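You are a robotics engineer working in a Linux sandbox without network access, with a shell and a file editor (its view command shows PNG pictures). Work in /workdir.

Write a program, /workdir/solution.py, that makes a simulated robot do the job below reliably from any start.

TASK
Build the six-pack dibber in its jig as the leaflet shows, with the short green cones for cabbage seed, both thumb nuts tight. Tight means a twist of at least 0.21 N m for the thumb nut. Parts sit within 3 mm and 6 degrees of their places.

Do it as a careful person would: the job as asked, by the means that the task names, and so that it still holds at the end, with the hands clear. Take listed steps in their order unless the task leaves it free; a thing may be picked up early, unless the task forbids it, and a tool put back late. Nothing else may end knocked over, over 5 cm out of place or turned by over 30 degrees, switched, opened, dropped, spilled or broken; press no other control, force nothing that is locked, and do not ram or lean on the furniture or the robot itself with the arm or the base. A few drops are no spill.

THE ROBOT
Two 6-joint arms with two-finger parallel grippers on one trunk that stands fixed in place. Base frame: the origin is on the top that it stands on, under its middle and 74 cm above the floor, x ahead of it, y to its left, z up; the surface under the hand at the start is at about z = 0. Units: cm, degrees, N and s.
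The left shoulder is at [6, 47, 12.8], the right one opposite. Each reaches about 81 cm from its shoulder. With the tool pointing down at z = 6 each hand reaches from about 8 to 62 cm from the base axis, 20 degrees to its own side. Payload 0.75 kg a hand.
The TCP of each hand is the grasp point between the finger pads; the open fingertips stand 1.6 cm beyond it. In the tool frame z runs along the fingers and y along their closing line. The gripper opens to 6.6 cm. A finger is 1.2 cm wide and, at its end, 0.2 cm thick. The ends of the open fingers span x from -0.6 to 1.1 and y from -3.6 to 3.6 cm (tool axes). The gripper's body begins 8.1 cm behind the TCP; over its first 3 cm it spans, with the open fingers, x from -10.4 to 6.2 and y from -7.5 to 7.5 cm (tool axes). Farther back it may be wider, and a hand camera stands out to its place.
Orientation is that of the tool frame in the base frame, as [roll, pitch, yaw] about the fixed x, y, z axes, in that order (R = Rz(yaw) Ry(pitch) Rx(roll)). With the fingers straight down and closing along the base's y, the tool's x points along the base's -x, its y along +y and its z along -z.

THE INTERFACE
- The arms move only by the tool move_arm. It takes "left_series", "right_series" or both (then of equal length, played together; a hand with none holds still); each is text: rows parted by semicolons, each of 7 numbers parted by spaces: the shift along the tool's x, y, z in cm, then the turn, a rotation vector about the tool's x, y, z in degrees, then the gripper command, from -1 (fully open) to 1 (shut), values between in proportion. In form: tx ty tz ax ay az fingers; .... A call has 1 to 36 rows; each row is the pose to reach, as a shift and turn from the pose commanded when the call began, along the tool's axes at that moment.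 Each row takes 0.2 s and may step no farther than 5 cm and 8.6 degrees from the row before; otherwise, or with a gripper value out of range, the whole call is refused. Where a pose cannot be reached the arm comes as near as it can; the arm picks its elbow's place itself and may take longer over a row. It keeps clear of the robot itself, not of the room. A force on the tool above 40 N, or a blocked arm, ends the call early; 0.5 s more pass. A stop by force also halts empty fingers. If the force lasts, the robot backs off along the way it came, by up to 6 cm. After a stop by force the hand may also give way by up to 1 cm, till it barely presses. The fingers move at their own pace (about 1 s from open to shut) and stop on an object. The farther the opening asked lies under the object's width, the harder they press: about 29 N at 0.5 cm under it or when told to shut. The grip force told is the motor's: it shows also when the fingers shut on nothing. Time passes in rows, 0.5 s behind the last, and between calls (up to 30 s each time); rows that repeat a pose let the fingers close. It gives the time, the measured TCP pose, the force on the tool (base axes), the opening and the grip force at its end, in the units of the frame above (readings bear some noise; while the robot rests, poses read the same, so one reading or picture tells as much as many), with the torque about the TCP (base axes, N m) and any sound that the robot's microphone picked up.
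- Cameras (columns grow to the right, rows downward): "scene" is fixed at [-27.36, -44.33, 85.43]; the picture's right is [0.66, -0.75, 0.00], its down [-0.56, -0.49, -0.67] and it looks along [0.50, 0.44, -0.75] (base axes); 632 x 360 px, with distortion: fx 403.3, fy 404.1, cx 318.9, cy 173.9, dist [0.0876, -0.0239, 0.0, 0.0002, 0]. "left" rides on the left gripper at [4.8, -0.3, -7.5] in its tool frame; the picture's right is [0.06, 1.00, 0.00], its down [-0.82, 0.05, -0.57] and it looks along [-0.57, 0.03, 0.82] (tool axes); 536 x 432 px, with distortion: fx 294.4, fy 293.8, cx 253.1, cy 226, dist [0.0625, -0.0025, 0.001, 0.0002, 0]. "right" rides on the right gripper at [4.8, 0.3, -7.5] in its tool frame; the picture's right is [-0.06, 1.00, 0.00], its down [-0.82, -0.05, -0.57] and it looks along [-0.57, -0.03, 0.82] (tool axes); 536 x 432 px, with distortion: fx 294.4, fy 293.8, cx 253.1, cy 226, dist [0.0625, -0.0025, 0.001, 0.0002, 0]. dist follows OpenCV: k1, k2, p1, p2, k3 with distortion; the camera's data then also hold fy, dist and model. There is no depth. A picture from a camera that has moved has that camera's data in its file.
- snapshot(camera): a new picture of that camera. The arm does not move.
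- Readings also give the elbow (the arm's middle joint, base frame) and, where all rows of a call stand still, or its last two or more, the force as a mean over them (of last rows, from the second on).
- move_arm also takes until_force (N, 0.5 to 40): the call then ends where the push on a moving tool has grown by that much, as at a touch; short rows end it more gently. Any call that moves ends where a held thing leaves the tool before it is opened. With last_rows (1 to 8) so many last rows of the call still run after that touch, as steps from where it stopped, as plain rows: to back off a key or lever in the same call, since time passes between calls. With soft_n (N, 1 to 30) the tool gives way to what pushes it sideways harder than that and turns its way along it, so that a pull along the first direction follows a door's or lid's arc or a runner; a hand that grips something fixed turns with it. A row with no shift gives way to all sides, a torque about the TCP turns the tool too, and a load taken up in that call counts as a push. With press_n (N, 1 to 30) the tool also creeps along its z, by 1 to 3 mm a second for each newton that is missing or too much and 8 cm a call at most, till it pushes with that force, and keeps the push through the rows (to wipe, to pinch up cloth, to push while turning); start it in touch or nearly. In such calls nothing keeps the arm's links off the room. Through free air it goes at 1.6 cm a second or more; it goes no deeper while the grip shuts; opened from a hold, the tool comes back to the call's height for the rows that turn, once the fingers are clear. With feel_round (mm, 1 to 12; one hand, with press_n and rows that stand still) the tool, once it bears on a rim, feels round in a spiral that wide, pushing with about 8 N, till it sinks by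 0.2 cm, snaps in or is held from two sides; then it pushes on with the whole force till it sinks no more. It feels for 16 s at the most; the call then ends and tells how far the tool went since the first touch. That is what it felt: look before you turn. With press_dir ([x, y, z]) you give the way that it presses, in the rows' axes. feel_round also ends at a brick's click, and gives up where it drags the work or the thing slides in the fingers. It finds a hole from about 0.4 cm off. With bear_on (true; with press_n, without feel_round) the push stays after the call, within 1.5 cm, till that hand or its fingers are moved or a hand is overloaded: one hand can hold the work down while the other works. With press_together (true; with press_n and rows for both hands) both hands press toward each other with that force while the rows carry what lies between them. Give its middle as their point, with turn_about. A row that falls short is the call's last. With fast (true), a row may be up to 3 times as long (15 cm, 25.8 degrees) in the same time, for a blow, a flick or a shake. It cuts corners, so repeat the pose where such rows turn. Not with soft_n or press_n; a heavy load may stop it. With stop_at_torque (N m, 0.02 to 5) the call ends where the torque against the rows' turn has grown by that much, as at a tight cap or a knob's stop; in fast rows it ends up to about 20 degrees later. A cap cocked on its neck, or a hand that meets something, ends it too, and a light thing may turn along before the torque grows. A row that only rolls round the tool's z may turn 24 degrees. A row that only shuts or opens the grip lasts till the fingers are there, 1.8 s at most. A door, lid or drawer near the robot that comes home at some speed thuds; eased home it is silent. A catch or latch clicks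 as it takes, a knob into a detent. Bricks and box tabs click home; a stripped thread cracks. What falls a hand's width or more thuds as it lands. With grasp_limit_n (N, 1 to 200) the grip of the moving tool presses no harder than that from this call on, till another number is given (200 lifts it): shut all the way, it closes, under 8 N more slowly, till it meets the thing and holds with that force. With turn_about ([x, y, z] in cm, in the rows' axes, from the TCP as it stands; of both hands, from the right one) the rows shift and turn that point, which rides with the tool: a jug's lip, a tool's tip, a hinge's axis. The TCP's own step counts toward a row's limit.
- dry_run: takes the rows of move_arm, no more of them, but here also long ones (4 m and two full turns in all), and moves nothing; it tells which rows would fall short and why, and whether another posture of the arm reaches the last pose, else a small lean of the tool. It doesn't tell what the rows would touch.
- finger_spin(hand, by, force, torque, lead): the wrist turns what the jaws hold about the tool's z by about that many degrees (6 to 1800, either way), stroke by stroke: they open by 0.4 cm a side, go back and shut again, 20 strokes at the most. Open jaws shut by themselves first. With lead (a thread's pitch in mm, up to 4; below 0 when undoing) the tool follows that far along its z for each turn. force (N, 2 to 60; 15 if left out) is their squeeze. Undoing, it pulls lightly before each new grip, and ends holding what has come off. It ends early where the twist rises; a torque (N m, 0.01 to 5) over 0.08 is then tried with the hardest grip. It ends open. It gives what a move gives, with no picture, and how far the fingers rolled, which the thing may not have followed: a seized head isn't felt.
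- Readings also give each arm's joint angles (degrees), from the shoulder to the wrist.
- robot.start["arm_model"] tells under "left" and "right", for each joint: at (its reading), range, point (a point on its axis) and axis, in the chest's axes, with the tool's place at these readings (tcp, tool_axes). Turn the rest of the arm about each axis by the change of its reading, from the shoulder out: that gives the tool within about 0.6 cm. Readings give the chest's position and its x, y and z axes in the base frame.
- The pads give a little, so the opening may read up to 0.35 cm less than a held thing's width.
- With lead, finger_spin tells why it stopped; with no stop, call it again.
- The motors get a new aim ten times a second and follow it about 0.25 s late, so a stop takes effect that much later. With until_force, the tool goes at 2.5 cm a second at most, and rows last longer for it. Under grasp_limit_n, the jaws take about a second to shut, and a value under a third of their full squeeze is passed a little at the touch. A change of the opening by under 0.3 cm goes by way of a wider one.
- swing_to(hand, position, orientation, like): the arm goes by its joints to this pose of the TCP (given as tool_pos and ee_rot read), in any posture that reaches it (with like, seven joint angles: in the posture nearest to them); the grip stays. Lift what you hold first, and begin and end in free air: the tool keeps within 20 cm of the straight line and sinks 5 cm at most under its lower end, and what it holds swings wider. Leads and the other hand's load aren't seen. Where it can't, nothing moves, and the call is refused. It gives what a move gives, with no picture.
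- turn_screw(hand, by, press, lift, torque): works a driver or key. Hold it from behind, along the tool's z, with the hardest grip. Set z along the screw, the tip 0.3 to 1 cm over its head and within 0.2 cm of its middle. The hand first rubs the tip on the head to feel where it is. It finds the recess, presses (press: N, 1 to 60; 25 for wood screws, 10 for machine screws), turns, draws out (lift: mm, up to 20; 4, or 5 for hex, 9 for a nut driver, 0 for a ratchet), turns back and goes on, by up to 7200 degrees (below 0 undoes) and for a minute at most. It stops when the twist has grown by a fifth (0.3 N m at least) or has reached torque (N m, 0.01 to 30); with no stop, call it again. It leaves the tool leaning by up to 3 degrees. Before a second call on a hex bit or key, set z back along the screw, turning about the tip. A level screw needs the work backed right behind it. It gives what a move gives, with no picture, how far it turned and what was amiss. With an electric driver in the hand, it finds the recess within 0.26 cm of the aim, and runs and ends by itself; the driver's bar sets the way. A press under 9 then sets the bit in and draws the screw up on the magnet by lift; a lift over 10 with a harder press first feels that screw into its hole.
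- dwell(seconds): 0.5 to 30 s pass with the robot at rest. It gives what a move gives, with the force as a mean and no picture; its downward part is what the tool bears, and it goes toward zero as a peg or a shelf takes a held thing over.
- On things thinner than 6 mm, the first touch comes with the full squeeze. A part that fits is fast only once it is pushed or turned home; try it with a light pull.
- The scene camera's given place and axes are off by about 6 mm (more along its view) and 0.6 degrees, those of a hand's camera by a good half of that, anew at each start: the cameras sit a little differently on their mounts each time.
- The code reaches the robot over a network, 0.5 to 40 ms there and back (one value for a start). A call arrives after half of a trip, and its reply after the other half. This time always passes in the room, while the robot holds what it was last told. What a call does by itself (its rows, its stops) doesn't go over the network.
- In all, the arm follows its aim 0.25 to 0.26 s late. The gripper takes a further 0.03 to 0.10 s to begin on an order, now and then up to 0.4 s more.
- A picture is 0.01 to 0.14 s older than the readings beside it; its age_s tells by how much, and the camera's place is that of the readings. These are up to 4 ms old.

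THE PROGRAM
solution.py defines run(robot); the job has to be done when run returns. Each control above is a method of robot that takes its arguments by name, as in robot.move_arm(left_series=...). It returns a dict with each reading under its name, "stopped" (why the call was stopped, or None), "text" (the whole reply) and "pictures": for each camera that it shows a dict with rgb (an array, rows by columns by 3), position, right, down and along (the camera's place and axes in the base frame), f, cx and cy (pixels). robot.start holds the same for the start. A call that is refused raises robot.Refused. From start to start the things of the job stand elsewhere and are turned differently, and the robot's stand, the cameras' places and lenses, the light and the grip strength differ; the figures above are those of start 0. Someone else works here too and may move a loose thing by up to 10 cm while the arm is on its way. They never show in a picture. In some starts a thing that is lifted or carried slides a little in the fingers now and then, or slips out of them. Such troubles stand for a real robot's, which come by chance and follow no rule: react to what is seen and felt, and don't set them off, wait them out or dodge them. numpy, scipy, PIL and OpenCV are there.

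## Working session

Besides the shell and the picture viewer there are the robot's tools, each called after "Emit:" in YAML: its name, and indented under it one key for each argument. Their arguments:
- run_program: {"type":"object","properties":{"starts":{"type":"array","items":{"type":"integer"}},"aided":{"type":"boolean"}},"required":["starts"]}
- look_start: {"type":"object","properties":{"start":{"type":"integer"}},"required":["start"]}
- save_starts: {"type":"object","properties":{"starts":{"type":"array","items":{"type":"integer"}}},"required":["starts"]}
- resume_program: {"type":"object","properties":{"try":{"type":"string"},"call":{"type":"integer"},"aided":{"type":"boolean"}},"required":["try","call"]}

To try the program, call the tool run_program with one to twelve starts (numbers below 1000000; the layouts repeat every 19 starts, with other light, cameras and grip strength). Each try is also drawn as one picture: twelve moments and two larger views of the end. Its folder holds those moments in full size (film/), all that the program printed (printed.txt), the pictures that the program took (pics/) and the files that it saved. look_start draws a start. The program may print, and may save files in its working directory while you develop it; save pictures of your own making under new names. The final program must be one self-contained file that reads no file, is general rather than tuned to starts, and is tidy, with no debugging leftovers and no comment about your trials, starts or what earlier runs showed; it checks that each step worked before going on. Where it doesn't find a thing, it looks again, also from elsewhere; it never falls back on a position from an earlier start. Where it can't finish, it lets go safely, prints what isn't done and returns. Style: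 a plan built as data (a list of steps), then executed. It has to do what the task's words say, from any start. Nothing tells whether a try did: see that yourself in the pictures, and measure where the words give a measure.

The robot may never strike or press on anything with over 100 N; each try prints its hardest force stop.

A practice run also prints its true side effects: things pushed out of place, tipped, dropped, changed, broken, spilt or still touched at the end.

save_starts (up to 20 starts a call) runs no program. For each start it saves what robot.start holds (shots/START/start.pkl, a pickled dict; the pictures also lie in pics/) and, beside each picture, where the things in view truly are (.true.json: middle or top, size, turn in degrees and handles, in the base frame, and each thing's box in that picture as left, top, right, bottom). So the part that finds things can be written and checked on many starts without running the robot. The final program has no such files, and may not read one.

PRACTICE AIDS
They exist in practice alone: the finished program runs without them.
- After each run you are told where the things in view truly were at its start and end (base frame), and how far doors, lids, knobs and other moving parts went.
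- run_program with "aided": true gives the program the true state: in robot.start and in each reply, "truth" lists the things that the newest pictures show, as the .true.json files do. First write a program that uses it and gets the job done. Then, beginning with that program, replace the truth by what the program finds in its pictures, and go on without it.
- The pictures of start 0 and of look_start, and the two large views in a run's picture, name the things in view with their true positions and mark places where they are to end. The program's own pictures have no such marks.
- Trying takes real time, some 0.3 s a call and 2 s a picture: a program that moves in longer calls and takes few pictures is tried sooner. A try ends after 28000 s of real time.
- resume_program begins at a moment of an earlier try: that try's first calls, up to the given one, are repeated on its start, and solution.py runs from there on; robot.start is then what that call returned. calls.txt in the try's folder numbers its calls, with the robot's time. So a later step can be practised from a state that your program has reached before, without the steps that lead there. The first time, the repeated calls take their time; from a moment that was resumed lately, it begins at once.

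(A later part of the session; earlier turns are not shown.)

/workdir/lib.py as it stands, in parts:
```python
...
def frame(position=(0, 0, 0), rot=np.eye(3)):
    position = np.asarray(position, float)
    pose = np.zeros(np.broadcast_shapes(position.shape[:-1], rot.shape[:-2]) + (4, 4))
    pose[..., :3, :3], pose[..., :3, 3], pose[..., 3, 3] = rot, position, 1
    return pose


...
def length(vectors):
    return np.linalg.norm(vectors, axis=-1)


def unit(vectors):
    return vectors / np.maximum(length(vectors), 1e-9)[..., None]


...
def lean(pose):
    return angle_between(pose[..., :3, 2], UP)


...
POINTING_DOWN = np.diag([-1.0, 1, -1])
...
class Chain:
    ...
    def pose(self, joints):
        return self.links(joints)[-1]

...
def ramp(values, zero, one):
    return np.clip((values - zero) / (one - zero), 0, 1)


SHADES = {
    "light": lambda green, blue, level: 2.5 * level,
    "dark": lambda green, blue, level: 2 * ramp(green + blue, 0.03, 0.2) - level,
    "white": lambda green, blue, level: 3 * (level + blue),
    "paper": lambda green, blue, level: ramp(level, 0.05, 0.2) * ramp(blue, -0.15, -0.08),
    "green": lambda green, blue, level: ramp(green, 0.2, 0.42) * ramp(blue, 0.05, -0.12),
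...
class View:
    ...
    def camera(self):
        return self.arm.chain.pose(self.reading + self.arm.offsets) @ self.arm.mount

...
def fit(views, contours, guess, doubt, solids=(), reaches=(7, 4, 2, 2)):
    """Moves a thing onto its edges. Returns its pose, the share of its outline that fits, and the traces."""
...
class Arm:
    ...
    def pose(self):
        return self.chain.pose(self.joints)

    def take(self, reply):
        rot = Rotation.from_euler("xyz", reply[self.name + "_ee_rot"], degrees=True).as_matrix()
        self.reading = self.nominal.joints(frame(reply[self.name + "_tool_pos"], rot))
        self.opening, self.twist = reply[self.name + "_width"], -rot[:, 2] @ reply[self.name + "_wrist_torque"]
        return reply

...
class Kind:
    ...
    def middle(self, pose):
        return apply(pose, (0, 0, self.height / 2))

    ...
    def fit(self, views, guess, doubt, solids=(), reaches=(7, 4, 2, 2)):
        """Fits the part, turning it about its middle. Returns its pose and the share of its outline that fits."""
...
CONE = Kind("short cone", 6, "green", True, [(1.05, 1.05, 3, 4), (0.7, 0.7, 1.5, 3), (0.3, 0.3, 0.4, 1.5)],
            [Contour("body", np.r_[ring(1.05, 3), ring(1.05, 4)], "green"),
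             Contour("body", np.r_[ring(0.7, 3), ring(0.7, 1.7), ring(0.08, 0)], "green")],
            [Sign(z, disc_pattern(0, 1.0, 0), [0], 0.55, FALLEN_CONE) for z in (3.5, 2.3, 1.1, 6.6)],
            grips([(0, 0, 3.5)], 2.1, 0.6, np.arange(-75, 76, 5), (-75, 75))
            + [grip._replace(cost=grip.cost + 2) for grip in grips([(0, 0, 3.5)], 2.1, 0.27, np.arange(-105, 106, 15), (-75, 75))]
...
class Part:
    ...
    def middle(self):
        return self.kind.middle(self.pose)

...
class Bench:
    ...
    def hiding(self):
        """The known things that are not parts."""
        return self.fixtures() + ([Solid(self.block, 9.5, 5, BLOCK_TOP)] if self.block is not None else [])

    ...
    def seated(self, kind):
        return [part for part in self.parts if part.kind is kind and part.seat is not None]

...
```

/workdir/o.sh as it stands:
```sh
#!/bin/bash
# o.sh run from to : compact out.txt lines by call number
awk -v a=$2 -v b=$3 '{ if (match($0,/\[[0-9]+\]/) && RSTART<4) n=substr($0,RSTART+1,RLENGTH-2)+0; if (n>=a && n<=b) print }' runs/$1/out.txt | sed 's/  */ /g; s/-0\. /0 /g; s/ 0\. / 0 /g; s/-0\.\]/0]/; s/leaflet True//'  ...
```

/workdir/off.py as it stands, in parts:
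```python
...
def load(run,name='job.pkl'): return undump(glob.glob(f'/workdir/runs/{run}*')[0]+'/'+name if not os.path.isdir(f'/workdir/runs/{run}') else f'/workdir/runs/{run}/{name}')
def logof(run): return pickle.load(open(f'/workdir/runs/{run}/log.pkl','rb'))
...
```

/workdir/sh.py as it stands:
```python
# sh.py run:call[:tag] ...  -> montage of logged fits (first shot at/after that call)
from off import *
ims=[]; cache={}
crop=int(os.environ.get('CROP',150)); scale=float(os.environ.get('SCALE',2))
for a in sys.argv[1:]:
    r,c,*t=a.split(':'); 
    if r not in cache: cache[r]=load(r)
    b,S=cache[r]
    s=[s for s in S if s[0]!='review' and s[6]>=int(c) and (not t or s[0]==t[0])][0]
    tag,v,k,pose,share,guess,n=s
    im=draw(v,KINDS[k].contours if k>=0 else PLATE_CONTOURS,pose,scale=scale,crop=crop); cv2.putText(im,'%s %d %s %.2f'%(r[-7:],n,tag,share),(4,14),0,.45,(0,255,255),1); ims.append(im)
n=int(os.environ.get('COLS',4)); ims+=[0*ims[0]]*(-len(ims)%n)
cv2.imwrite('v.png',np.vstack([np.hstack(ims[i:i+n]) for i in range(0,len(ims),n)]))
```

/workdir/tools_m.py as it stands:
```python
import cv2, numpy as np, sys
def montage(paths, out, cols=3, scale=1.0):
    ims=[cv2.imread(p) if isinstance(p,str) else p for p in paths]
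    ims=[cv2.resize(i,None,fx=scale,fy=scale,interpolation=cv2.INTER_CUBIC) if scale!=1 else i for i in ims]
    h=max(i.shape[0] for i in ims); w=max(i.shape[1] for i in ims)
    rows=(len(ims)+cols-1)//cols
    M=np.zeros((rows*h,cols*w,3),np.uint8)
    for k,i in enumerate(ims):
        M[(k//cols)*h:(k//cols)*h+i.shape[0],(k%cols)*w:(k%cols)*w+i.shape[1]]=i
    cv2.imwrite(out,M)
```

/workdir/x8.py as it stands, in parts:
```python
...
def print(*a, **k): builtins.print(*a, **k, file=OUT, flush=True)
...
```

```bash
cd /workdir && W=130 ./o.sh 028_start51 405 446 | head -24;  W=130 ./o.sh 028_start53 175 220 | tail -16; W=130 ./o.sh 028_start44 255 283 | tail -14; W=130 ./o.sh 028_start54 300 330 | tail -14; python3 - <<'E'
import re
for r,n in (('51',445),):
    pass
E
```

```text
 [411] parts  block [38.44 32.37] [('spacer', 50.6, -3.2, 1.9, 0), ('handle', 56.2, -30.6, 1.0, 0), ('thumb ', 15.4, -1.5, 0.9, 0)
 [445] parts  block [38.44 32.37] [('spacer', 50.6, -3.2, 1.9, 0), ('handle', 56.2, -30.6, 1.0, 0), ('thumb ', 15.4, -1.5, 0.9, 0)
SEARCHED spacer truth [([39.9, 12.4, 9.9], 180)] found [([50.6, -3.2, 1.9], 0)] missing ['spacer']
Setback in 'slide the two spacers onto the studs': the spacer is not in its place
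[445] spacer [50.56 -3.18 1.93] 0 right tilt -25 cost 1.0 seat 0 
 held 0.54 [ 0 0. 0 0 0 0]
 slid 1.0 [-0.53 -0.01 -0.26 -0.21 13.18 0 ]
 [203] down 2.1 lag 0.51
 [204] the short cone does not go down into its place
 placed 0.0 [ 0 0 0 0. 0 0]
 placed 0.0 [ 0 0 0 0. 0 0]
 placed 0.0 [ 0 0 0 0. 0 0]
 [220] parts  block [27.74 32.15] [('keeper', 46.6, -29.5, 0.5, 0), ('spacer', 20.3, 15.2, 2.0, 0), ('spacer', 22.1, 5.4, 2.0, 0),
SEARCHED short cone truth [([41.7, 9.9, 0.8], 76), ([41.7, 9.2, 0.8], 76), ([41.9, 10.0, 1.9], 100)] found [([19.0, 3.5, 0.8], 76)
Setback in 'set the six short green cones in the plate': the short cone does not go down into its place
[220] short cone [41.28 9.29 0.75] 75 left tilt 45 cost 5.6 seat 3 
 before 0.93 [-0.02 -0.04 -0.13 0.73 -0.17 0 ]
 before 1.0 [-0.08 -0.05 -0.06 -0.73 1.67 0 ]
 held 0.97 [ 0 0. 0 0 0 0]
 held 0.97 [ 0 0 0 0 0 0.]
 held 0.83 [ 0.01 0 0 0. 0 0. ]
 [265] down 2.1 lag 0.05
 [266] the short cone does not go down into its place
 placed 0.0 [ 0 0. 0 0. 0 0]
 [283] parts  block [28.21 31.97] [('keeper', 12.7, -28.3, 0.6, 0), ('spacer', 40.5, 17.0, 1.9, 0), ('spacer', 22.5, -27.0, 2.0, 0
SEARCHED short cone truth [([38.0, 17.3, 1.3], 52), ([37.9, 17.5, 1.4], 51), ([38.0, 17.4, 1.7], 52)] found [([38.2, 17.2, 1.3], 4
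Setback in 'set the six short green cones in the plate': the short cone does not go down into its place
[283] short cone [38.18 17.19 1.29] 49 left tilt -65 cost 7.0 seat 2 
 before 1.0 [-0.1 -0.04 0.06 -1.66 1.98 0 ]
 before 0.99 [-0.06 0.02 -0.02 0.38 2.17 0 ]
 held 1.0 [ 0 0 -0.11 0 0. 0 ]
 held 0.96 [ 0 0.01 0 0 0 0 ]
 held 0.93 [ 0 -0.01 0.09 0 0. 0 ]
 [330] parts  block [38.26 31.86] [('keeper', 23.7, -24.0, 0.6, 0), ('spacer', 52.8, 3.5, 1.9, 0), ('handle', 37.8, -31.4, 0.9, 0)
SEARCHED short cone truth [([36.2, 8.5, 6.5], 76)] found [] missing ['short cone']
Setback in 'set the six short green cones in the plate': the short cone does not go down into its place
```

```bash
cd /workdir && cat > t63.py <<'E'
# t63 run name a b : truth of the thing nearest to the tool, per call
from off import *
L=logof(sys.argv[1]); name=sys.argv[2]; b,S=load(sys.argv[1]); print('jig',b.jig[:2,3])
for i in range(int(sys.argv[3]),int(sys.argv[4])):
    n,k,o=L[i-1]
    if n!='move_arm': continue
    h='left' if 'left_series' in k else 'right'; T=o.get('truth') or []; a=b.arms[h=='right']; a.take(o)
    t=min([t for t in T if name in t['name']] or [dict(centre=[0,0,0],tilt=0)],key=lambda t:length(t['centre']-a.pose[:3,3]))
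    print(i,h[0],len(k[h+'_series'].split(';')),a.pose[:3,3].round(1),int(lean(a.pose@frame(rot=POINTING_DOWN))),np.round(o[h+'_wrist_force']).astype(int),o[h+'_width'],t['centre'],t.get('tilt'),[(t['centre'][2],t.get('tilt')) for t in T if t['name']=='dibber plate' and (t.get('tilt') or t['centre'][2]!=9.7)],(o.get('stopped') or '')[18:50])
E
grep -B8 "\] the short cone does not go down" runs/028_start53/out.txt | cut -c1-100 | head -7; python3 t63.py 028_start53 short 190 205;  grep -B8 "\] the short cone does not go down" runs/028_start44/out.txt | cut -c1-100 | head -3; python3 t63.py 028_start44 short 260 267; grep -B9 "\] the short cone does not go down" runs/028_start54/out.txt | cut -c1-100 ;  grep -B12 "\] the spacer is not in its" runs/028_start51/out.txt | cut -c1-100
```

```text
[183] short cone [41.36  9.92  0.79] 76 left tilt 45 cost 4.4 seat 2 
   before 0.98 [-0.07 -0.01 -0.15  0.97 -0.1  -0.  ]
   before 0.98 [-0.08 -0.05 -0.06 -0.57 -0.04  0.  ]
   held 0.97 [-0.02  0.    0.   -0.    0.   -0.  ]
   held 0.97 [-0.01 -0.    0.   -0.   -0.   -0.  ]
   held 0.54 [ 0.  0.  0. -0.  0. -0.]
   slid 1.0 [-0.53 -0.01 -0.26 -0.21 13.18 -0.  ]
jig [29.65  5.26]
190 l 3 [40.8 11.8  2.3] 33 [-5  4  2] 3.12 [41.8, 9.9, 0.8] 76 [] 
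191 l 3 [40.8 11.8  2.3] 33 [ 5 -3 -1] 3.12 [41.8, 9.9, 0.8] 76 [] 
192 l 3 [40.8 11.8  2.3] 33 [ 4 -4 -2] 3.12 [41.8, 9.9, 0.8] 76 [] 
193 l 2 [40.7 11.9  2.3] 33 [ 3 -2  1] 1.95 [41.7, 9.9, 0.8] 76 [] 
195 l 6 [40.7 12.   4.7] 33 [ 0 -1 -7] 1.95 [41.6, 9.9, 3.2] 76 [] 
197 l 19 [31.9 10.6 14. ] 45 [-9  6 -2] 1.95 [31.4, 9.9, 11.6] 0 [] 
198 l 6 [32.7  9.8 11.4] 44 [-9  8  0] 1.95 [32.3, 9.2, 9.0] 1 [] 
200 l 4 [32.4  9.7 11. ] 32 [10 -9  0] 1.95 [32.4, 9.4, 8.5] 14 [] 
201 l 3 [32.4  9.7 11.4] 31 [10 -8 -1] 1.95 [32.5, 9.5, 8.8] 14 [] 
202 l 3 [32.4  9.7 11.6] 31 [ 3 -2 -4] 1.95 [32.5, 9.4, 9.0] 14 [] 
203 l 6 [32.4  9.8 10.5] 31 [1 0 2] 1.95 [32.5, 9.5, 7.9] 14 [] 
204 l 8 [31.6  9.   9.6] 32 [-5  3 12] 1.95 [32.1, 8.9, 7.4] 36 [] 
[247] short cone [37.99 17.36  1.33] 48 left tilt 60 cost 6.5 seat 2 
   before 1.0 [ 0.06 -0.06 -0.05  0.4  -3.91  0.  ]
   before 1.0 [-0.01 -0.02 -0.02 -0.52 -0.08 -0.  ]
jig [30.14  5.02]
260 l 19 [32.  10.3 13.2] 60 [1 0 4] 1.95 [31.2, 9.6, 11.4] 1 [] 
261 l 5 [32.8  9.8 10.5] 60 [-7  4  2] 1.95 [32.0, 9.1, 8.6] 1 [] 
263 l 4 [33.7 10.7 11.7] 64 [-8  4  1] 1.95 [32.8, 10.0, 9.9] 5 [] 
264 l 3 [33.9 10.7 11.7] 64 [-5  2  1] 1.95 [32.9, 10.0, 9.9] 5 [] 
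265 l 7 [33.8 10.8 10. ] 64 [1 0 3] 1.95 [32.9, 10.0, 8.2] 5 [] 
266 l 7 [34.  10.7  9.4] 65 [-1  3 15] 1.95 [33.0, 9.9, 7.7] 6 [] 
   placed 1.0 [-0.07 -0.06 -0.1   0.19 -0.22 -0.  ]
[258] short cone [36.59  8.28  6.48] 76 right tilt 60 cost 8.0 seat 4 
   before 0.79 [-0.1   0.04 -0.03  1.38  0.12 -0.  ]
   before 0.92 [-0.04 -0.02 -0.12 -0.83 -0.97 -0.  ]
   held 1.0 [-0.02 -0.02  0.   -0.    0.   -0.  ]
   held 1.0 [-0.04 -0.01 -0.    0.   -0.   -0.  ]
   held 0.39 [-0.08 -0.09 -0.    0.   -0.   -0.  ]
   slid 0.7 [ -0.62  -0.05  -1.06   0.07 -11.75  -0.  ]
  [277] down 2.1 lag -0.04
  [278] the short cone does not go down into its place
SEARCHED spacer truth [([25.9, -3.4, 2.0], 180), ([29.6, -9.2, 14.8], 1), ([17.8, -23.3, 5.1], 0)] f
Setback in 'slide the two spacers onto the studs': dropped on purpose
[375] spacer [26.34 -3.02  1.94] 0 left tilt 0 cost 0.0 seat 1 
  [378] plate 1.00 150 [-0.06  0.01  0.    0.    0.   -0.06]
   before 1.0 [ 0.01 -0.03  0.    0.    0.   -0.  ]
   before 0.96 [-0.04 -0.01  0.    0.    0.   -0.  ]
   held 0.97 [-0.05 -0.07  0.    0.    0.    0.  ]
   held 0.78 [ 0. -0.  0. -0.  0.  0.]
   held 1.0 [0.   0.01 0.   0.   0.   0.  ]
  [393] felt 7.48 -> 1.01
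  [394] felt 1.01 -> -0.35
   placed 0.19 [-0.03  0.02 -0.01 -0.   -0.11 -0.  ]
  [397] the spacer is not in its place
```

```bash
cd /workdir && grep -A8 "^\[247\]" runs/028_start44/out.txt | tail -5 | cut -c1-100; python3 t63.py 028_start54 short 266 279; CROP=130 SCALE=1.3 COLS=5 python3 sh.py 028_start53:196:held 028_start53:199:held 028_start53:199:slid 028_start44:259:held 028_start44:262:held 028_start44:262:slid 028_start54:270:held 028_start54:273:held 028_start54:273:slid 028_start51:397:placed
```

```text
   held 0.97 [-0.01 -0.02  0.    0.    0.    0.  ]
   held 0.33 [-0.3   0.15  0.    0.   -0.    0.  ]
   slid 0.68 [-1.05  0.02 -1.39 -0.29 -4.59  0.03]
  [265] down 2.1 lag 0.05
  [266] the short cone does not go down into its place
jig [40.08  4.87]
266 r 3 [36.9  6.4  8.2] 21 [ -6 -13  -1] 3.12 [36.5, 8.2, 6.5] 76 [] 
267 r 3 [36.9  6.5  8.2] 21 [ -8 -13  -1] 3.12 [36.5, 8.2, 6.5] 76 [] 
268 r 2 [37.   6.6  8.2] 21 [-2 -4  1] 1.98 [36.5, 8.3, 6.5] 77 [] 
270 r 6 [37.1  6.6 10.6] 21 [ 5  8 -2] 1.98 [36.6, 8.3, 8.9] 76 [] 
272 r 18 [36.5 -0.1 13.4] 60 [ 5 16 -2] 1.98 [37.4, -0.3, 11.3] 2 [] 
273 r 5 [36.6  1.3 11. ] 60 [ -4 -13   1] 1.98 [37.6, 1.1, 9.0] 1 [] 
275 r 4 [35.3  1.3 11.3] 71 [1 1 3] 1.98 [36.6, 1.1, 9.5] 12 [] 
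276 r 3 [35.4  1.4 11.3] 71 [ -3 -14   2] 1.98 [36.7, 1.1, 9.5] 13 [] 
277 r 7 [35.3  1.5  9.5] 71 [-1 -1  3] 1.98 [36.6, 1.2, 7.7] 13 [] 
278 r 7 [35.4  1.7  9.4] 73 [-3 -3 12] 1.98 [36.7, 1.4, 7.7] 14 [] 
```

View /workdir/v.png

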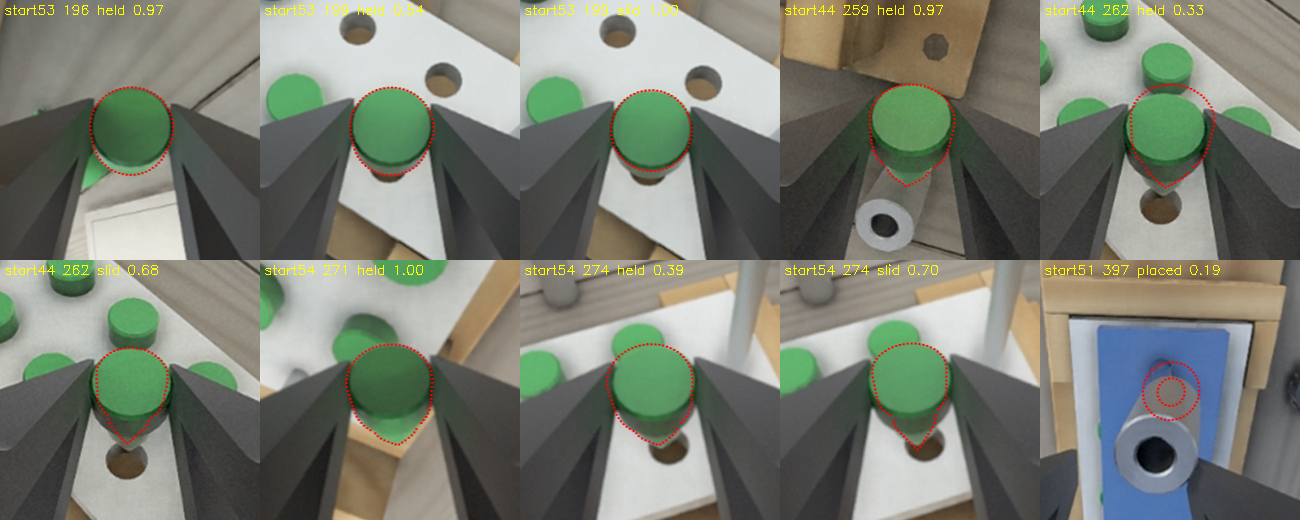

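```bash
cd /workdir && python3 t63.py 028_start51 spacer 391 400; grep -A6 "\] the spacer is not in its" runs/028_start51/out.txt | cut -c1-90; cat > t64.py <<'E'
# cone fits with other contour shades, over logged shots
from off import *
import off
base=SHADES['green']; res={}
variants={'old':base,'d.5':lambda g,b,l:base(g,b,l)-0.5*l,'d1':lambda g,b,l:base(g,b,l)-l,'w':lambda g,b,l:base(g,b,l)-0.5*ramp(l,-0.1,0.25)}
for r in sorted(glob.glob('runs/028_start*'))+sorted(glob.glob('runs/025_start*'))[:5]:
    b,S=load(r[5:]); seated=[]
    for s in S:
        if s[0]=='review' or s[2]!=0 or s[0]=='slid': continue
        tag,v,k,pose,share,guess,n=s
        if tag=='placed':
            if share>.55: seated.append(Part(CONE,guess))
            if share<.15: continue
        solids=b.hiding()+[x for p in seated if length(p.middle-CONE.middle(guess))>1 for x in p.solids(True)]
        fa=abs(unit(v.camera[:3,3]-CONE.middle(guess))@guess[:3,2])>.6
        doubt={'held':(0.2*fa,0.1,0.2*(not fa),0,0,0),'placed':(0.1,0.1,0.15,.7,.7,.7),'before':(.4,.4,0,0,0,2) if lean(guess)<.1 else (.1,.2,.1,2,2,2)}[tag]
        row=[]
        for name,f in variants.items():
            SHADES['green']=f; p,sh=CONE.fit([v],guess,doubt,solids,(12,7,4,2) if tag!='placed' else (7,4,2,2)); row+=[sh,length(p[:3,3]-guess[:3,3])]
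        res.setdefault(tag,[]).append(row)
        if min(row[::2])<.6: print(r[-7:],n,tag,np.round(row,2))
for t,a in res.items(): a=np.array(a); print(t,len(a),a.mean(0),(a[:,::2]<.6).sum(0))
E
python3 t64.py
```

```text
jig [40.4   5.33]
392 l 3 [40.5 12.6 18.7] 0 [ 13 -11   4] 1.84 [40.2, 12.3, 17.5] 179 [] 
393 l 2 [40.3 12.7 12.2] 2 [ 2 -2  4] 1.77 [40.0, 12.5, 11.0] 178 [] 
394 l 2 [40.2 12.6 10.9] 2 [ 2  2 10] 1.78 [39.9, 12.3, 9.7] 179 [] 
395 l 2 [39.6 12.2 10.2] 2 [ 2 -1  4] 3.0 [39.9, 12.3, 9.7] 179 [] 
396 l 13 [39.2 11.7 18.2] 0 [-8  9 -5] 3.0 [39.6, 12.4, 15.5] 172 [(9.7, 1)] 
398 l 2 [39.2 11.6 18.2] 0 [-7  9 -5] 3.0 [39.6, 12.3, 15.5] 172 [] 
399 l 9 [38.7 11.  22.6] 2 [-10  10  -7] 2.98 [39.9, 12.4, 9.9] 180 [] 
  [397] the spacer is not in its place
  [411] parts leaflet True block [38.44 32.37] [('spacer', 50.6, -3.2, 1.9, 0), ('handle',
  [445] parts leaflet True block [38.44 32.37] [('spacer', 50.6, -3.2, 1.9, 0), ('handle',
SEARCHED spacer truth [([39.9, 12.4, 9.9], 180)] found [([50.6, -3.2, 1.9], 0)] missing ['
Setback in 'slide the two spacers onto the studs': the spacer is not in its place
[445] spacer [50.56 -3.18  1.93] 0 right tilt -25 cost 1.0 seat 0 
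  [448] plate 1.00 158 [-0.11  0.03  0.    0.    0.    0.8 ]
start44 96 placed [0.11 0.33 0.22 0.52 0.26 0.39 0.3  0.5 ]
start44 121 placed [0.   0.   0.15 0.27 0.15 0.37 0.15 0.26]
start44 128 held [0.59 0.09 0.65 0.09 0.92 0.06 0.59 0.09]
start44 168 before [0.02 0.22 0.14 0.26 0.14 0.37 0.05 0.1 ]
start44 262 held [0.33 0.33 0.7  0.   0.74 0.   0.74 0.  ]
start45 128 before [0. 0. 0. 0. 0. 0. 0. 0.]
start45 225 held [0.4  0.04 0.65 0.02 0.65 0.02 0.65 0.02]
start45 251 held [0.37 0.07 0.68 0.06 0.68 0.06 0.71 0.06]
start45 259 placed [0.18 0.34 0.59 0.32 0.68 0.35 0.46 0.25]
start45 274 placed [0.2  0.33 0.35 0.23 0.4  0.23 0.2  0.34]
start45 288 held [0.58 0.16 0.8  0.01 0.8  0.01 0.8  0.01]
start45 306 held [0.5  0.14 0.5  0.14 0.4  0.12 0.5  0.14]
start45 311 held [0.5  0.07 0.6  0.1  0.65 0.09 0.5  0.07]
start45 319 before [0.15 0.23 0.43 0.31 0.41 0.3  0.15 0.27]
start45 337 before [0.97 0.07 0.71 0.11 0.58 0.46 0.92 0.07]
start45 341 held [0.82 0.02 0.53 0.2  0.71 0.22 0.79 0.03]
start45 347 held [0.58 0.13 0.71 0.01 0.7  0.   0.73 0.01]
start45 378 held [0.76 0.06 0.59 0.17 0.59 0.17 0.82 0.06]
start45 380 held [0.82 0.   0.49 0.1  0.49 0.1  0.82 0.  ]
start45 384 held [0.53 0.1  0.73 0.01 0.74 0.01 0.74 0.01]
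start46 204 held [0.46 0.03 0.72 0.02 0.75 0.02 0.76 0.02]
start47 256 held [0.53 0.19 0.53 0.19 0.45 0.18 0.55 0.2 ]
start47 260 held [0.84 0.17 0.57 0.1  0.57 0.1  0.72 0.11]
start48 76 before [0.   0.   0.21 0.7  0.24 0.7  0.23 0.66]
start48 100 held [0.77 0.12 0.77 0.12 0.57 0.04 0.77 0.12]
start48 147 placed [0.35 0.37 0.33 0.41 0.33 0.39 0.33 0.46]
start48 221 before [0.03 0.22 0.03 0.19 0.03 0.19 0.03 0.22]
start48 316 before [0.29 0.49 0.5  0.53 0.53 0.53 0.47 0.52]
start48 345 held [0.58 0.04 0.53 0.04 0.5  0.13 0.58 0.04]
start48 352 before [0.6  0.89 0.54 0.78 0.6  0.76 0.6  0.89]
start50 96 placed [0.05 0.28 0.19 0.33 0.15 0.59 0.15 0.29]
start50 283 before [0.2  0.36 0.45 0.3  0.4  0.32 0.4  0.32]
start51 227 held [0.57 0.1  0.73 0.08 0.73 0.09 0.8  0.09]
start51 246 held [0.43 0.01 0.75 0.01 0.75 0.01 0.75 0.01]
start52 150 held [0.56 0.04 0.69 0.05 0.64 0.07 0.56 0.04]
start52 214 before [0.   0.   0.07 0.4  0.07 0.4  0.01 0.05]
start52 276 held [0.5  0.07 0.55 0.07 0.55 0.07 0.55 0.07]
start52 346 held [0.5  0.07 0.81 0.05 0.78 0.06 0.67 0.06]
start52 404 before [0.2  0.39 0.32 0.54 0.33 0.51 0.21 0.63]
start52 532 held [0.45 0.18 0.45 0.18 0.45 0.18 0.45 0.18]
start52 603 held [0.89 0.04 1.   0.04 0.96 0.07 0.5  0.37]
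start52 699 before [0.07 0.18 0.04 0.18 0.18 0.21 0.16 0.28]
start52 853 before [0.31 0.24 0.44 0.47 0.46 0.58 0.41 0.47]
start53 103 held [0.67 0.04 0.67 0.04 0.58 0.05 0.67 0.04]
start53 199 held [0.54 0.   0.78 0.01 0.78 0.01 0.78 0.01]
start53 271 held [0.61 0.04 0.63 0.07 0.56 0.12 0.61 0.04]
start54 80 held [0.5  0.04 0.53 0.04 0.54 0.04 0.5  0.04]
start54 82 held [0.51 0.23 0.5  0.02 0.5  0.01 0.51 0.23]
start54 165 held [0.49 0.1  0.49 0.1  0.47 0.1  0.49 0.1 ]
start54 274 held [0.39 0.12 0.76 0.03 0.78 0.05 0.89 0.02]
start54 366 before [0.19 0.39 0.4  0.56 0.4  0.58 0.4  0.57]
start55 105 held [0.56 0.06 0.61 0.06 0.61 0.06 0.56 0.06]
start55 227 held [0.34 0.12 0.54 0.02 0.54 0.02 0.46 0.02]
start55 235 before [0.74 0.43 0.55 0.29 0.66 0.25 0.29 0.15]
start26 153 held [0.53 0.08 0.72 0.1  0.79 0.07 0.53 0.08]
start26 169 placed [0.17 0.19 0.22 0.26 0.43 0.27 0.43 0.24]
start26 183 placed [0.14 0.17 0.3  0.74 0.35 0.75 0.4  0.75]
start26 238 before [0.35 0.77 0.71 0.78 0.45 0.68 0.35 0.77]
start31 175 before [0. 0. 0. 0. 0. 0. 0. 0.]
before 302 [0.88 0.1  0.89 0.1  0.89 0.1  0.89 0.1 ] [15 15 16 16]
held 396 [0.9  0.05 0.91 0.05 0.91 0.05 0.91 0.05] [26 13 15 15]
placed 106 [0.9  0.18 0.91 0.19 0.92 0.2  0.91 0.19] [8 8 7 8]
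```

```bash
cd /workdir && grep -B6 -A3 "force on the tool passed" runs/028_start49/out.txt | cut -c1-110; python3 t63.py 028_start49 spacer 383 393; grep -B6 -A3 "force on the tool passed" runs/025_start39/out.txt | cut -c1-110; python3 t63.py 025_start39 short 212 222
```

```text
  [371] felt 7.42 -> 5.51
  [372] felt 5.51 -> -0.42
   placed 0.92 [-0.13 -0.21 -0.13  0.34 -0.27  0.  ]
[375] spacer [24.98 -6.53  0.9 ] 90 right tilt -60 cost 13.1 seat None [ 14. -14.   0.]
   before 0.94 [ 0.09  0.03 -0.02 -0.    1.08  0.  ]
   before 0.96 [-0.05 -0.01 -0.02 -0.16  1.02  0.  ]
  [390] move_arm: stopped in row 3 (right hand): the force on the tool passed its limit at 42 N (the readings 
  [390] the hand does not get to its place
  [405] parts leaflet True block [32.88 17.03] [('handle', 30.8, -36.9, 1.0, 0), ('thumb ', 5.6, -29.1, 0.9, 0
SEARCHED spacer truth [([24.8, -6.4, 0.9], 90), ([35.2, -17.3, 9.9], 0), ([35.1, -17.6, 9.8], 1)] found [([25.
jig [ 35.13 -10.32]
383 r 3 [25.4 -8.3  2.6] 32 [ -7 -14  22] 2.98 [24.8, -6.4, 0.9] 90 [] 
384 r 3 [25.5 -8.2  2.6] 33 [ -6 -13  28] 2.98 [24.8, -6.4, 0.9] 90 [] 
385 r 3 [25.5 -8.2  2.6] 33 [ -7 -13  33] 2.98 [24.8, -6.4, 0.9] 90 [] 
386 r 4 [25.5 -8.2  2.6] 33 [ -8 -16  34] 2.98 [24.8, -6.4, 0.9] 90 [] 
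387 r 3 [25.5 -8.2  2.5] 33 [ -6 -14  34] 2.98 [24.8, -6.4, 0.9] 90 [] 
388 r 3 [25.5 -8.2  2.5] 33 [ -5 -14  36] 2.98 [24.8, -6.4, 0.9] 90 [] 
389 r 3 [25.5 -8.2  2.5] 33 [ -6 -14  33] 2.98 [24.8, -6.4, 0.9] 90 [] 
390 r 3 [25.5 -8.2  2.6] 32 [-4 -5  3] 2.98 [24.8, -6.4, 0.9] 90 [] right hand): the force on the to
391 r 2 [25.5 -8.2  2.6] 32 [-2 -3  2] 2.98 [24.8, -6.4, 0.9] 90 [] 
392 r 9 [25.5 -8.1  9. ] 33 [ 0  0 -6] 2.98 [24.8, -6.4, 0.9] 90 [] 
  [197] down 2.2 lag 0.24
  [198] down 0.4 lag -0.01
   placed 1.0 [ 0.02  0.01 -0.26 -0.05 -0.16  0.  ]
[201] short cone [ 33.19 -17.05   1.9 ] 76 right tilt -75 cost 14.6 seat None [15.77  6.23  0.22]
   before 0.94 [-0.18  0.02 -0.04  0.77  0.45  0.  ]
   before 0.89 [-0.01  0.03 -0.04  0.42 -0.27  0.  ]
  [217] move_arm: stopped in row 1 (right hand): the force on the tool passed its limit at 40 N (the readings 
   held 0.82 [ 0.   -0.01 -0.05  0.    0.   -0.  ]
   held 0.87 [-0.   -0.06  0.16  0.   -0.    0.  ]
   slid 0.92 [ 0.14 -0.06  0.21  0.32  6.43 -0.03]
jig [29.62 -4.97]
212 r 3 [ 34.  -17.8   3.5] 29 [ -9 -12  16] 2.41 [33.3, -17.2, 2.0] 76 [] 
213 r 3 [ 34.  -17.7   3.5] 29 [-10 -14  15] 2.43 [33.3, -17.2, 2.0] 76 [] 
214 r 3 [ 34.  -17.7   3.5] 29 [ -9 -14  18] 2.44 [33.3, -17.2, 2.0] 76 [] 
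215 r 3 [ 34.  -17.7   3.5] 29 [-12 -16  20] 2.46 [33.3, -17.2, 2.0] 76 [] 
216 r 3 [ 34.  -17.7   3.5] 29 [ -8 -14  22] 2.46 [33.3, -17.2, 2.0] 76 [] 
217 r 2 [ 33.9 -17.4   3.4] 29 [1 2 0] 2.16 [33.3, -17.0, 2.0] 76 [] right hand): the force on the to
219 r 6 [ 34.1 -17.7   6.9] 29 [ 1  0 -7] 1.23 [33.6, -17.3, 5.4] 79 [] 
```

```bash
cd /workdir && W=100 ./o.sh 028_start46 420 445 | head -16; python3 t63.py 028_start46 spacer 432 446; grep -h "felt" runs/028_start*/out.txt | awk '{printf "%s>%s ", $3,$5} END {print ""}' | fold -w 200
```

```text
 [420] parts  block [28.11 28.84] [('thumb ', 32.6, -26.5, 0.8, 0), ('thumb ', 8.7, -19.6, 0.9, 0), 
SEARCHED spacer truth [([13.9, -14.4, 2.4], 8), ([13.9, -14.5, 3.8], 8), ([13.9, -14.3, 5.4], 8)] fo
Setback in 'slide the two spacers onto the studs': the spacer is not where it was
[420] spacer [ 14.69 -14.58 1.78] 0 right tilt -5 cost 0.1 seat 0 
 [423] plate 0.99 173 [ 0.01 0.02 0 0. 0 -0.02]
 before 1.0 [ 0.07 -0.04 0 0. 0 0. ]
 before 0.97 [ 0.03 -0.01 0 0. 0 0. ]
 held 0.99 [-0.02 0.1 0 0 0 0 ]
 held 0.97 [0 0 0. 0 0. 0.]
 held 0.99 [0 0 0 0. 0 0.]
 [438] felt 7.41 -> 6.34
 [439] move_arm: stopped in row 2 (right hand): it sank and bears again, or is held from two sides; 
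 [439] felt 6.34 -> 3.93
 [440] move_arm: stopped in row 2 (right hand): it sank and bears again, or is held from two sides; 
 [440] felt 3.93 -> -0.96
 placed 0.16 [-0.13 -0.06 -0.1 0.11 -0.29 0 ]
jig [25.57  0.09]
433 r 11 [24.9 -8.3 21.4] 4 [6 9 4] 1.86 [24.4, -8.8, 20.0] 0 [] 
434 r 5 [25.6 -7.  19.2] 5 [0 1 4] 1.86 [25.0, -7.5, 17.7] 0 [] 
436 r 3 [25.5 -7.  19.1] 5 [-2 -2  0] 1.86 [25.0, -7.5, 17.6] 0 [] 
437 r 3 [25.7 -7.  19. ] 4 [-5 -7 -3] 1.86 [25.2, -7.5, 17.5] 0 [] 
438 r 2 [26.5 -7.7 17.9] 6 [ 5 10  9] 1.76 [26.0, -8.1, 16.8] 2 [] 
439 r 2 [26.5 -8.2 15.5] 5 [-2 -4  0] 1.76 [26.0, -8.6, 14.5] 3 [] right hand): it sank and bears a
440 r 2 [26.3 -8.5 10.6] 4 [2 3 4] 1.76 [25.8, -9.0, 9.6] 1 [] right hand): it sank and bears a
441 r 2 [26.3 -8.5 10.6] 4 [1 2 0] 2.97 [26.0, -19.0, 0.9] 90 [] 
442 r 13 [26.2 -8.8 20.6] 4 [ 0  0 -5] 2.97 [26.0, -19.0, 0.9] 90 [] 
444 r 2 [26.2 -8.8 20.6] 4 [ 0  1 -5] 2.97 [26.0, -19.0, 0.9] 90 [] 
445 r 9 [26.1 -8.9 26.6] 4 [-6 -9 -8] 2.97 [26.0, -19.0, 0.9] 90 [] 
8.71>0.73 0.73>0.00 7.40>0.79 0.79>-0.44 7.57>-0.07 3.53>0.05 8.61>1.90 1.90>0.01 7.43>0.71 0.71>-0.31 7.58>0.20 3.38>0.09 8.81>8.25 8.25>5.74 5.74>0.24 7.41>6.34 6.34>3.93 3.93>-0.96 7.54>5.59 5.59>1
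.02 1.02>-0.33 7.45>0.00 3.54>1.94 1.94>0.23 8.66>1.39 1.39>0.08 7.37>1.14 1.14>-0.36 7.48>-0.14 3.48>0.08 8.67>1.48 1.48>-0.00 7.42>5.51 5.51>-0.42 7.45>0.34 3.55>0.08 8.68>6.83 6.83>0.01 7.48>1.01 1
.01>-0.35 7.47>5.49 5.49>-0.25 8.71>0.82 0.82>0.13 7.57>5.54 5.54>-0.22 7.47>1.29 1.29>-0.28 3.69>0.07 8.75>6.77 6.77>0.09 7.56>-0.21 7.49>0.03 3.53>0.02 
```

```bash
cd /workdir; cat build.sh; cat r.py; cat x8.py; cat dev.py; wc -l src/*.py
```

```text
#!/bin/bash
# build.sh [dev file]: concatenates src/*.py (+ dev file) into solution.py; lib.py is the same without the dev file
cd /workdir; cat src/*.py > lib.py; cat lib.py $@ > solution.py
RESUME=None; LAST=7
import builtins
OUT = open("out.txt", "w")
def print(*a, **k): builtins.print(*a, **k, file=OUT, flush=True)
def run(robot):
    global TAP, STEP
    TAP = tap = Tap(robot); first = 0; b = None; end = "DONE"
    try:
        if RESUME:
            b, first = undump("/workdir/runs/%s/b%d.pkl" % RESUME[:2], tap); tap.n = RESUME[1]
            if "left_tool_pos" in robot.start:
                for a in b.arms: a.take(robot.start)
        else:
            b = Bench(tap)
        if "before" in globals(): first = before(b, first)
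        for STEP in range(first, min(len(PLAN), LAST + 1)):
            if not carry_out(b, PLAN[STEP]):
                end = "GAVE UP " + PLAN[STEP].words; break
            dump((b, STEP + 1), "b%d.pkl" % tap.n, True)
    except Exception: end = traceback.format_exc()[-600:]
    print(end); dump((b, SHOTS), "job.pkl"); pickle.dump(TRIES, open("tries.pkl", "wb")); pickle.dump(tap.log, open("log.pkl", "wb"))
    builtins.print(end, "calls", tap.n, "cpu", round(time.process_time()), [l.split(": ", 1)[1].strip()[:50] for l in open("out.txt") if l.startswith("Setback")][:6])


# ================= development harness (not part of the final program)
import pickle, time, traceback
DEBUG = False
np.set_printoptions(precision=2, suppress=True, linewidth=170)


class Tap:
    def __init__(self, robot):
        self.robot, self.start, self.Refused, self.n, self.log, self.truth = robot, robot.start, robot.Refused, 0, [], robot.start.get("truth")

    def __getattr__(self, name):
        def call(**k):
            try: o = getattr(self.robot, name)(**k)
            except self.Refused as e:
                print("  [%d] REFUSED" % self.n, name, e, str(k)[:300]); raise
            self.n += 1
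            self.truth = o.get("truth") or self.truth
            self.log.append((name, k, {a: b for a, b in o.items() if a != "pictures"}))
            if o.get("stopped") or "sound" in str(o.get("text", "")).lower():
                print("  [%d] %s: %s" % (self.n, name, o.get("stopped")), [l for l in str(o["text"]).split("\n") if "sound" in l.lower()])
            return o
        return call


class P(pickle.Pickler):
    def persistent_id(self, o):
        if isinstance(o, Tap): return "robot"
        if LIGHT and isinstance(o, View): return "view"
        if isinstance(o, Kind): return "kind%d" % KINDS.index(o)
        for i, s in enumerate(UNSEEN_SOLIDS):
            if o is s: return "unseen%d" % i

LIGHT = False
def dump(obj, name, light=False):
    global LIGHT; LIGHT = light
    import io, sys, types
    m = sys.modules.setdefault("lib", types.ModuleType("lib"))
    for k, v in globals().items():
        if isinstance(v, type) and v.__module__ in (__name__, "lib", "builtins", "__main__") and k not in ("P", "Tap"):
            try: v.__module__ = "lib"; setattr(m, k, v)
            except Exception: pass
    with open(name, "wb") as f: P(f).dump(obj)

def undump(name, robot=None):
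    class U(pickle.Unpickler):
        def persistent_load(self, p): return None if p == "view" else robot if p == "robot" else (KINDS if p[0] == "k" else UNSEEN_SOLIDS)[int(p[-1])]
        def find_class(self, mod, k): return globals()[k] if mod == "lib" else super().find_class(mod, k)
    return U(open(name, "rb")).load()

SHOTS = []; TAP = None; STEP = 0
def LOG(tag, view, kind, pose, share, guess):
    m = frame((0, 0, kind.height / 2))
    SHOTS.append((tag, view, KINDS.index(kind), pose, share, guess, TAP and TAP.n)); print("  ", tag, round(share, 2), to_row(inverse(guess @ m) @ pose @ m))
def LOG_TEXT(t): print("  [%d]" % TAP.n, t)
def LOG_PARTS(b, views):
    print("  [%d] parts" % (TAP.n if TAP else 0), "leaflet", b.leaflet is not None, "block", b.block is not None and b.block[:2, 3], [(p.kind.name[:6], *p.middle.round(1).tolist(), int(lean(p.pose))) for p in b.parts if p.seat is None])
    SHOTS.append(("review", list(views), [(KINDS.index(p.kind), p.pose, p.seat) for p in b.parts], TAP and TAP.n))
def LOG_CARRY(b, c):
    dump((b, STEP), "b%d.pkl" % TAP.n, True)
    print("[%d]" % TAP.n, c.part.kind.name, c.part.middle, int(lean(c.part.pose)), c.arm.name, "tilt", c.grip.tilt, "cost", round(c.cost, 1), "seat", c.goal.seat, "" if c.goal.seat is not None else c.goal.pose[:3, 3])
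TRIES = []; Arm.friction = FRICTION
def LOG_ERROR(e):
    if not isinstance(e, Setback): print("ERROR", traceback.format_exc()[-900:])
  205 src/10_geom.py
  205 src/20_view.py
  140 src/30_arm.py
  116 src/40_things.py
  207 src/45_parts.py
   81 src/50_routes.py
  129 src/55_grasps.py
  178 src/70_job.py
  288 src/80_fit.py
  165 src/90_plan.py
 1714 total
```

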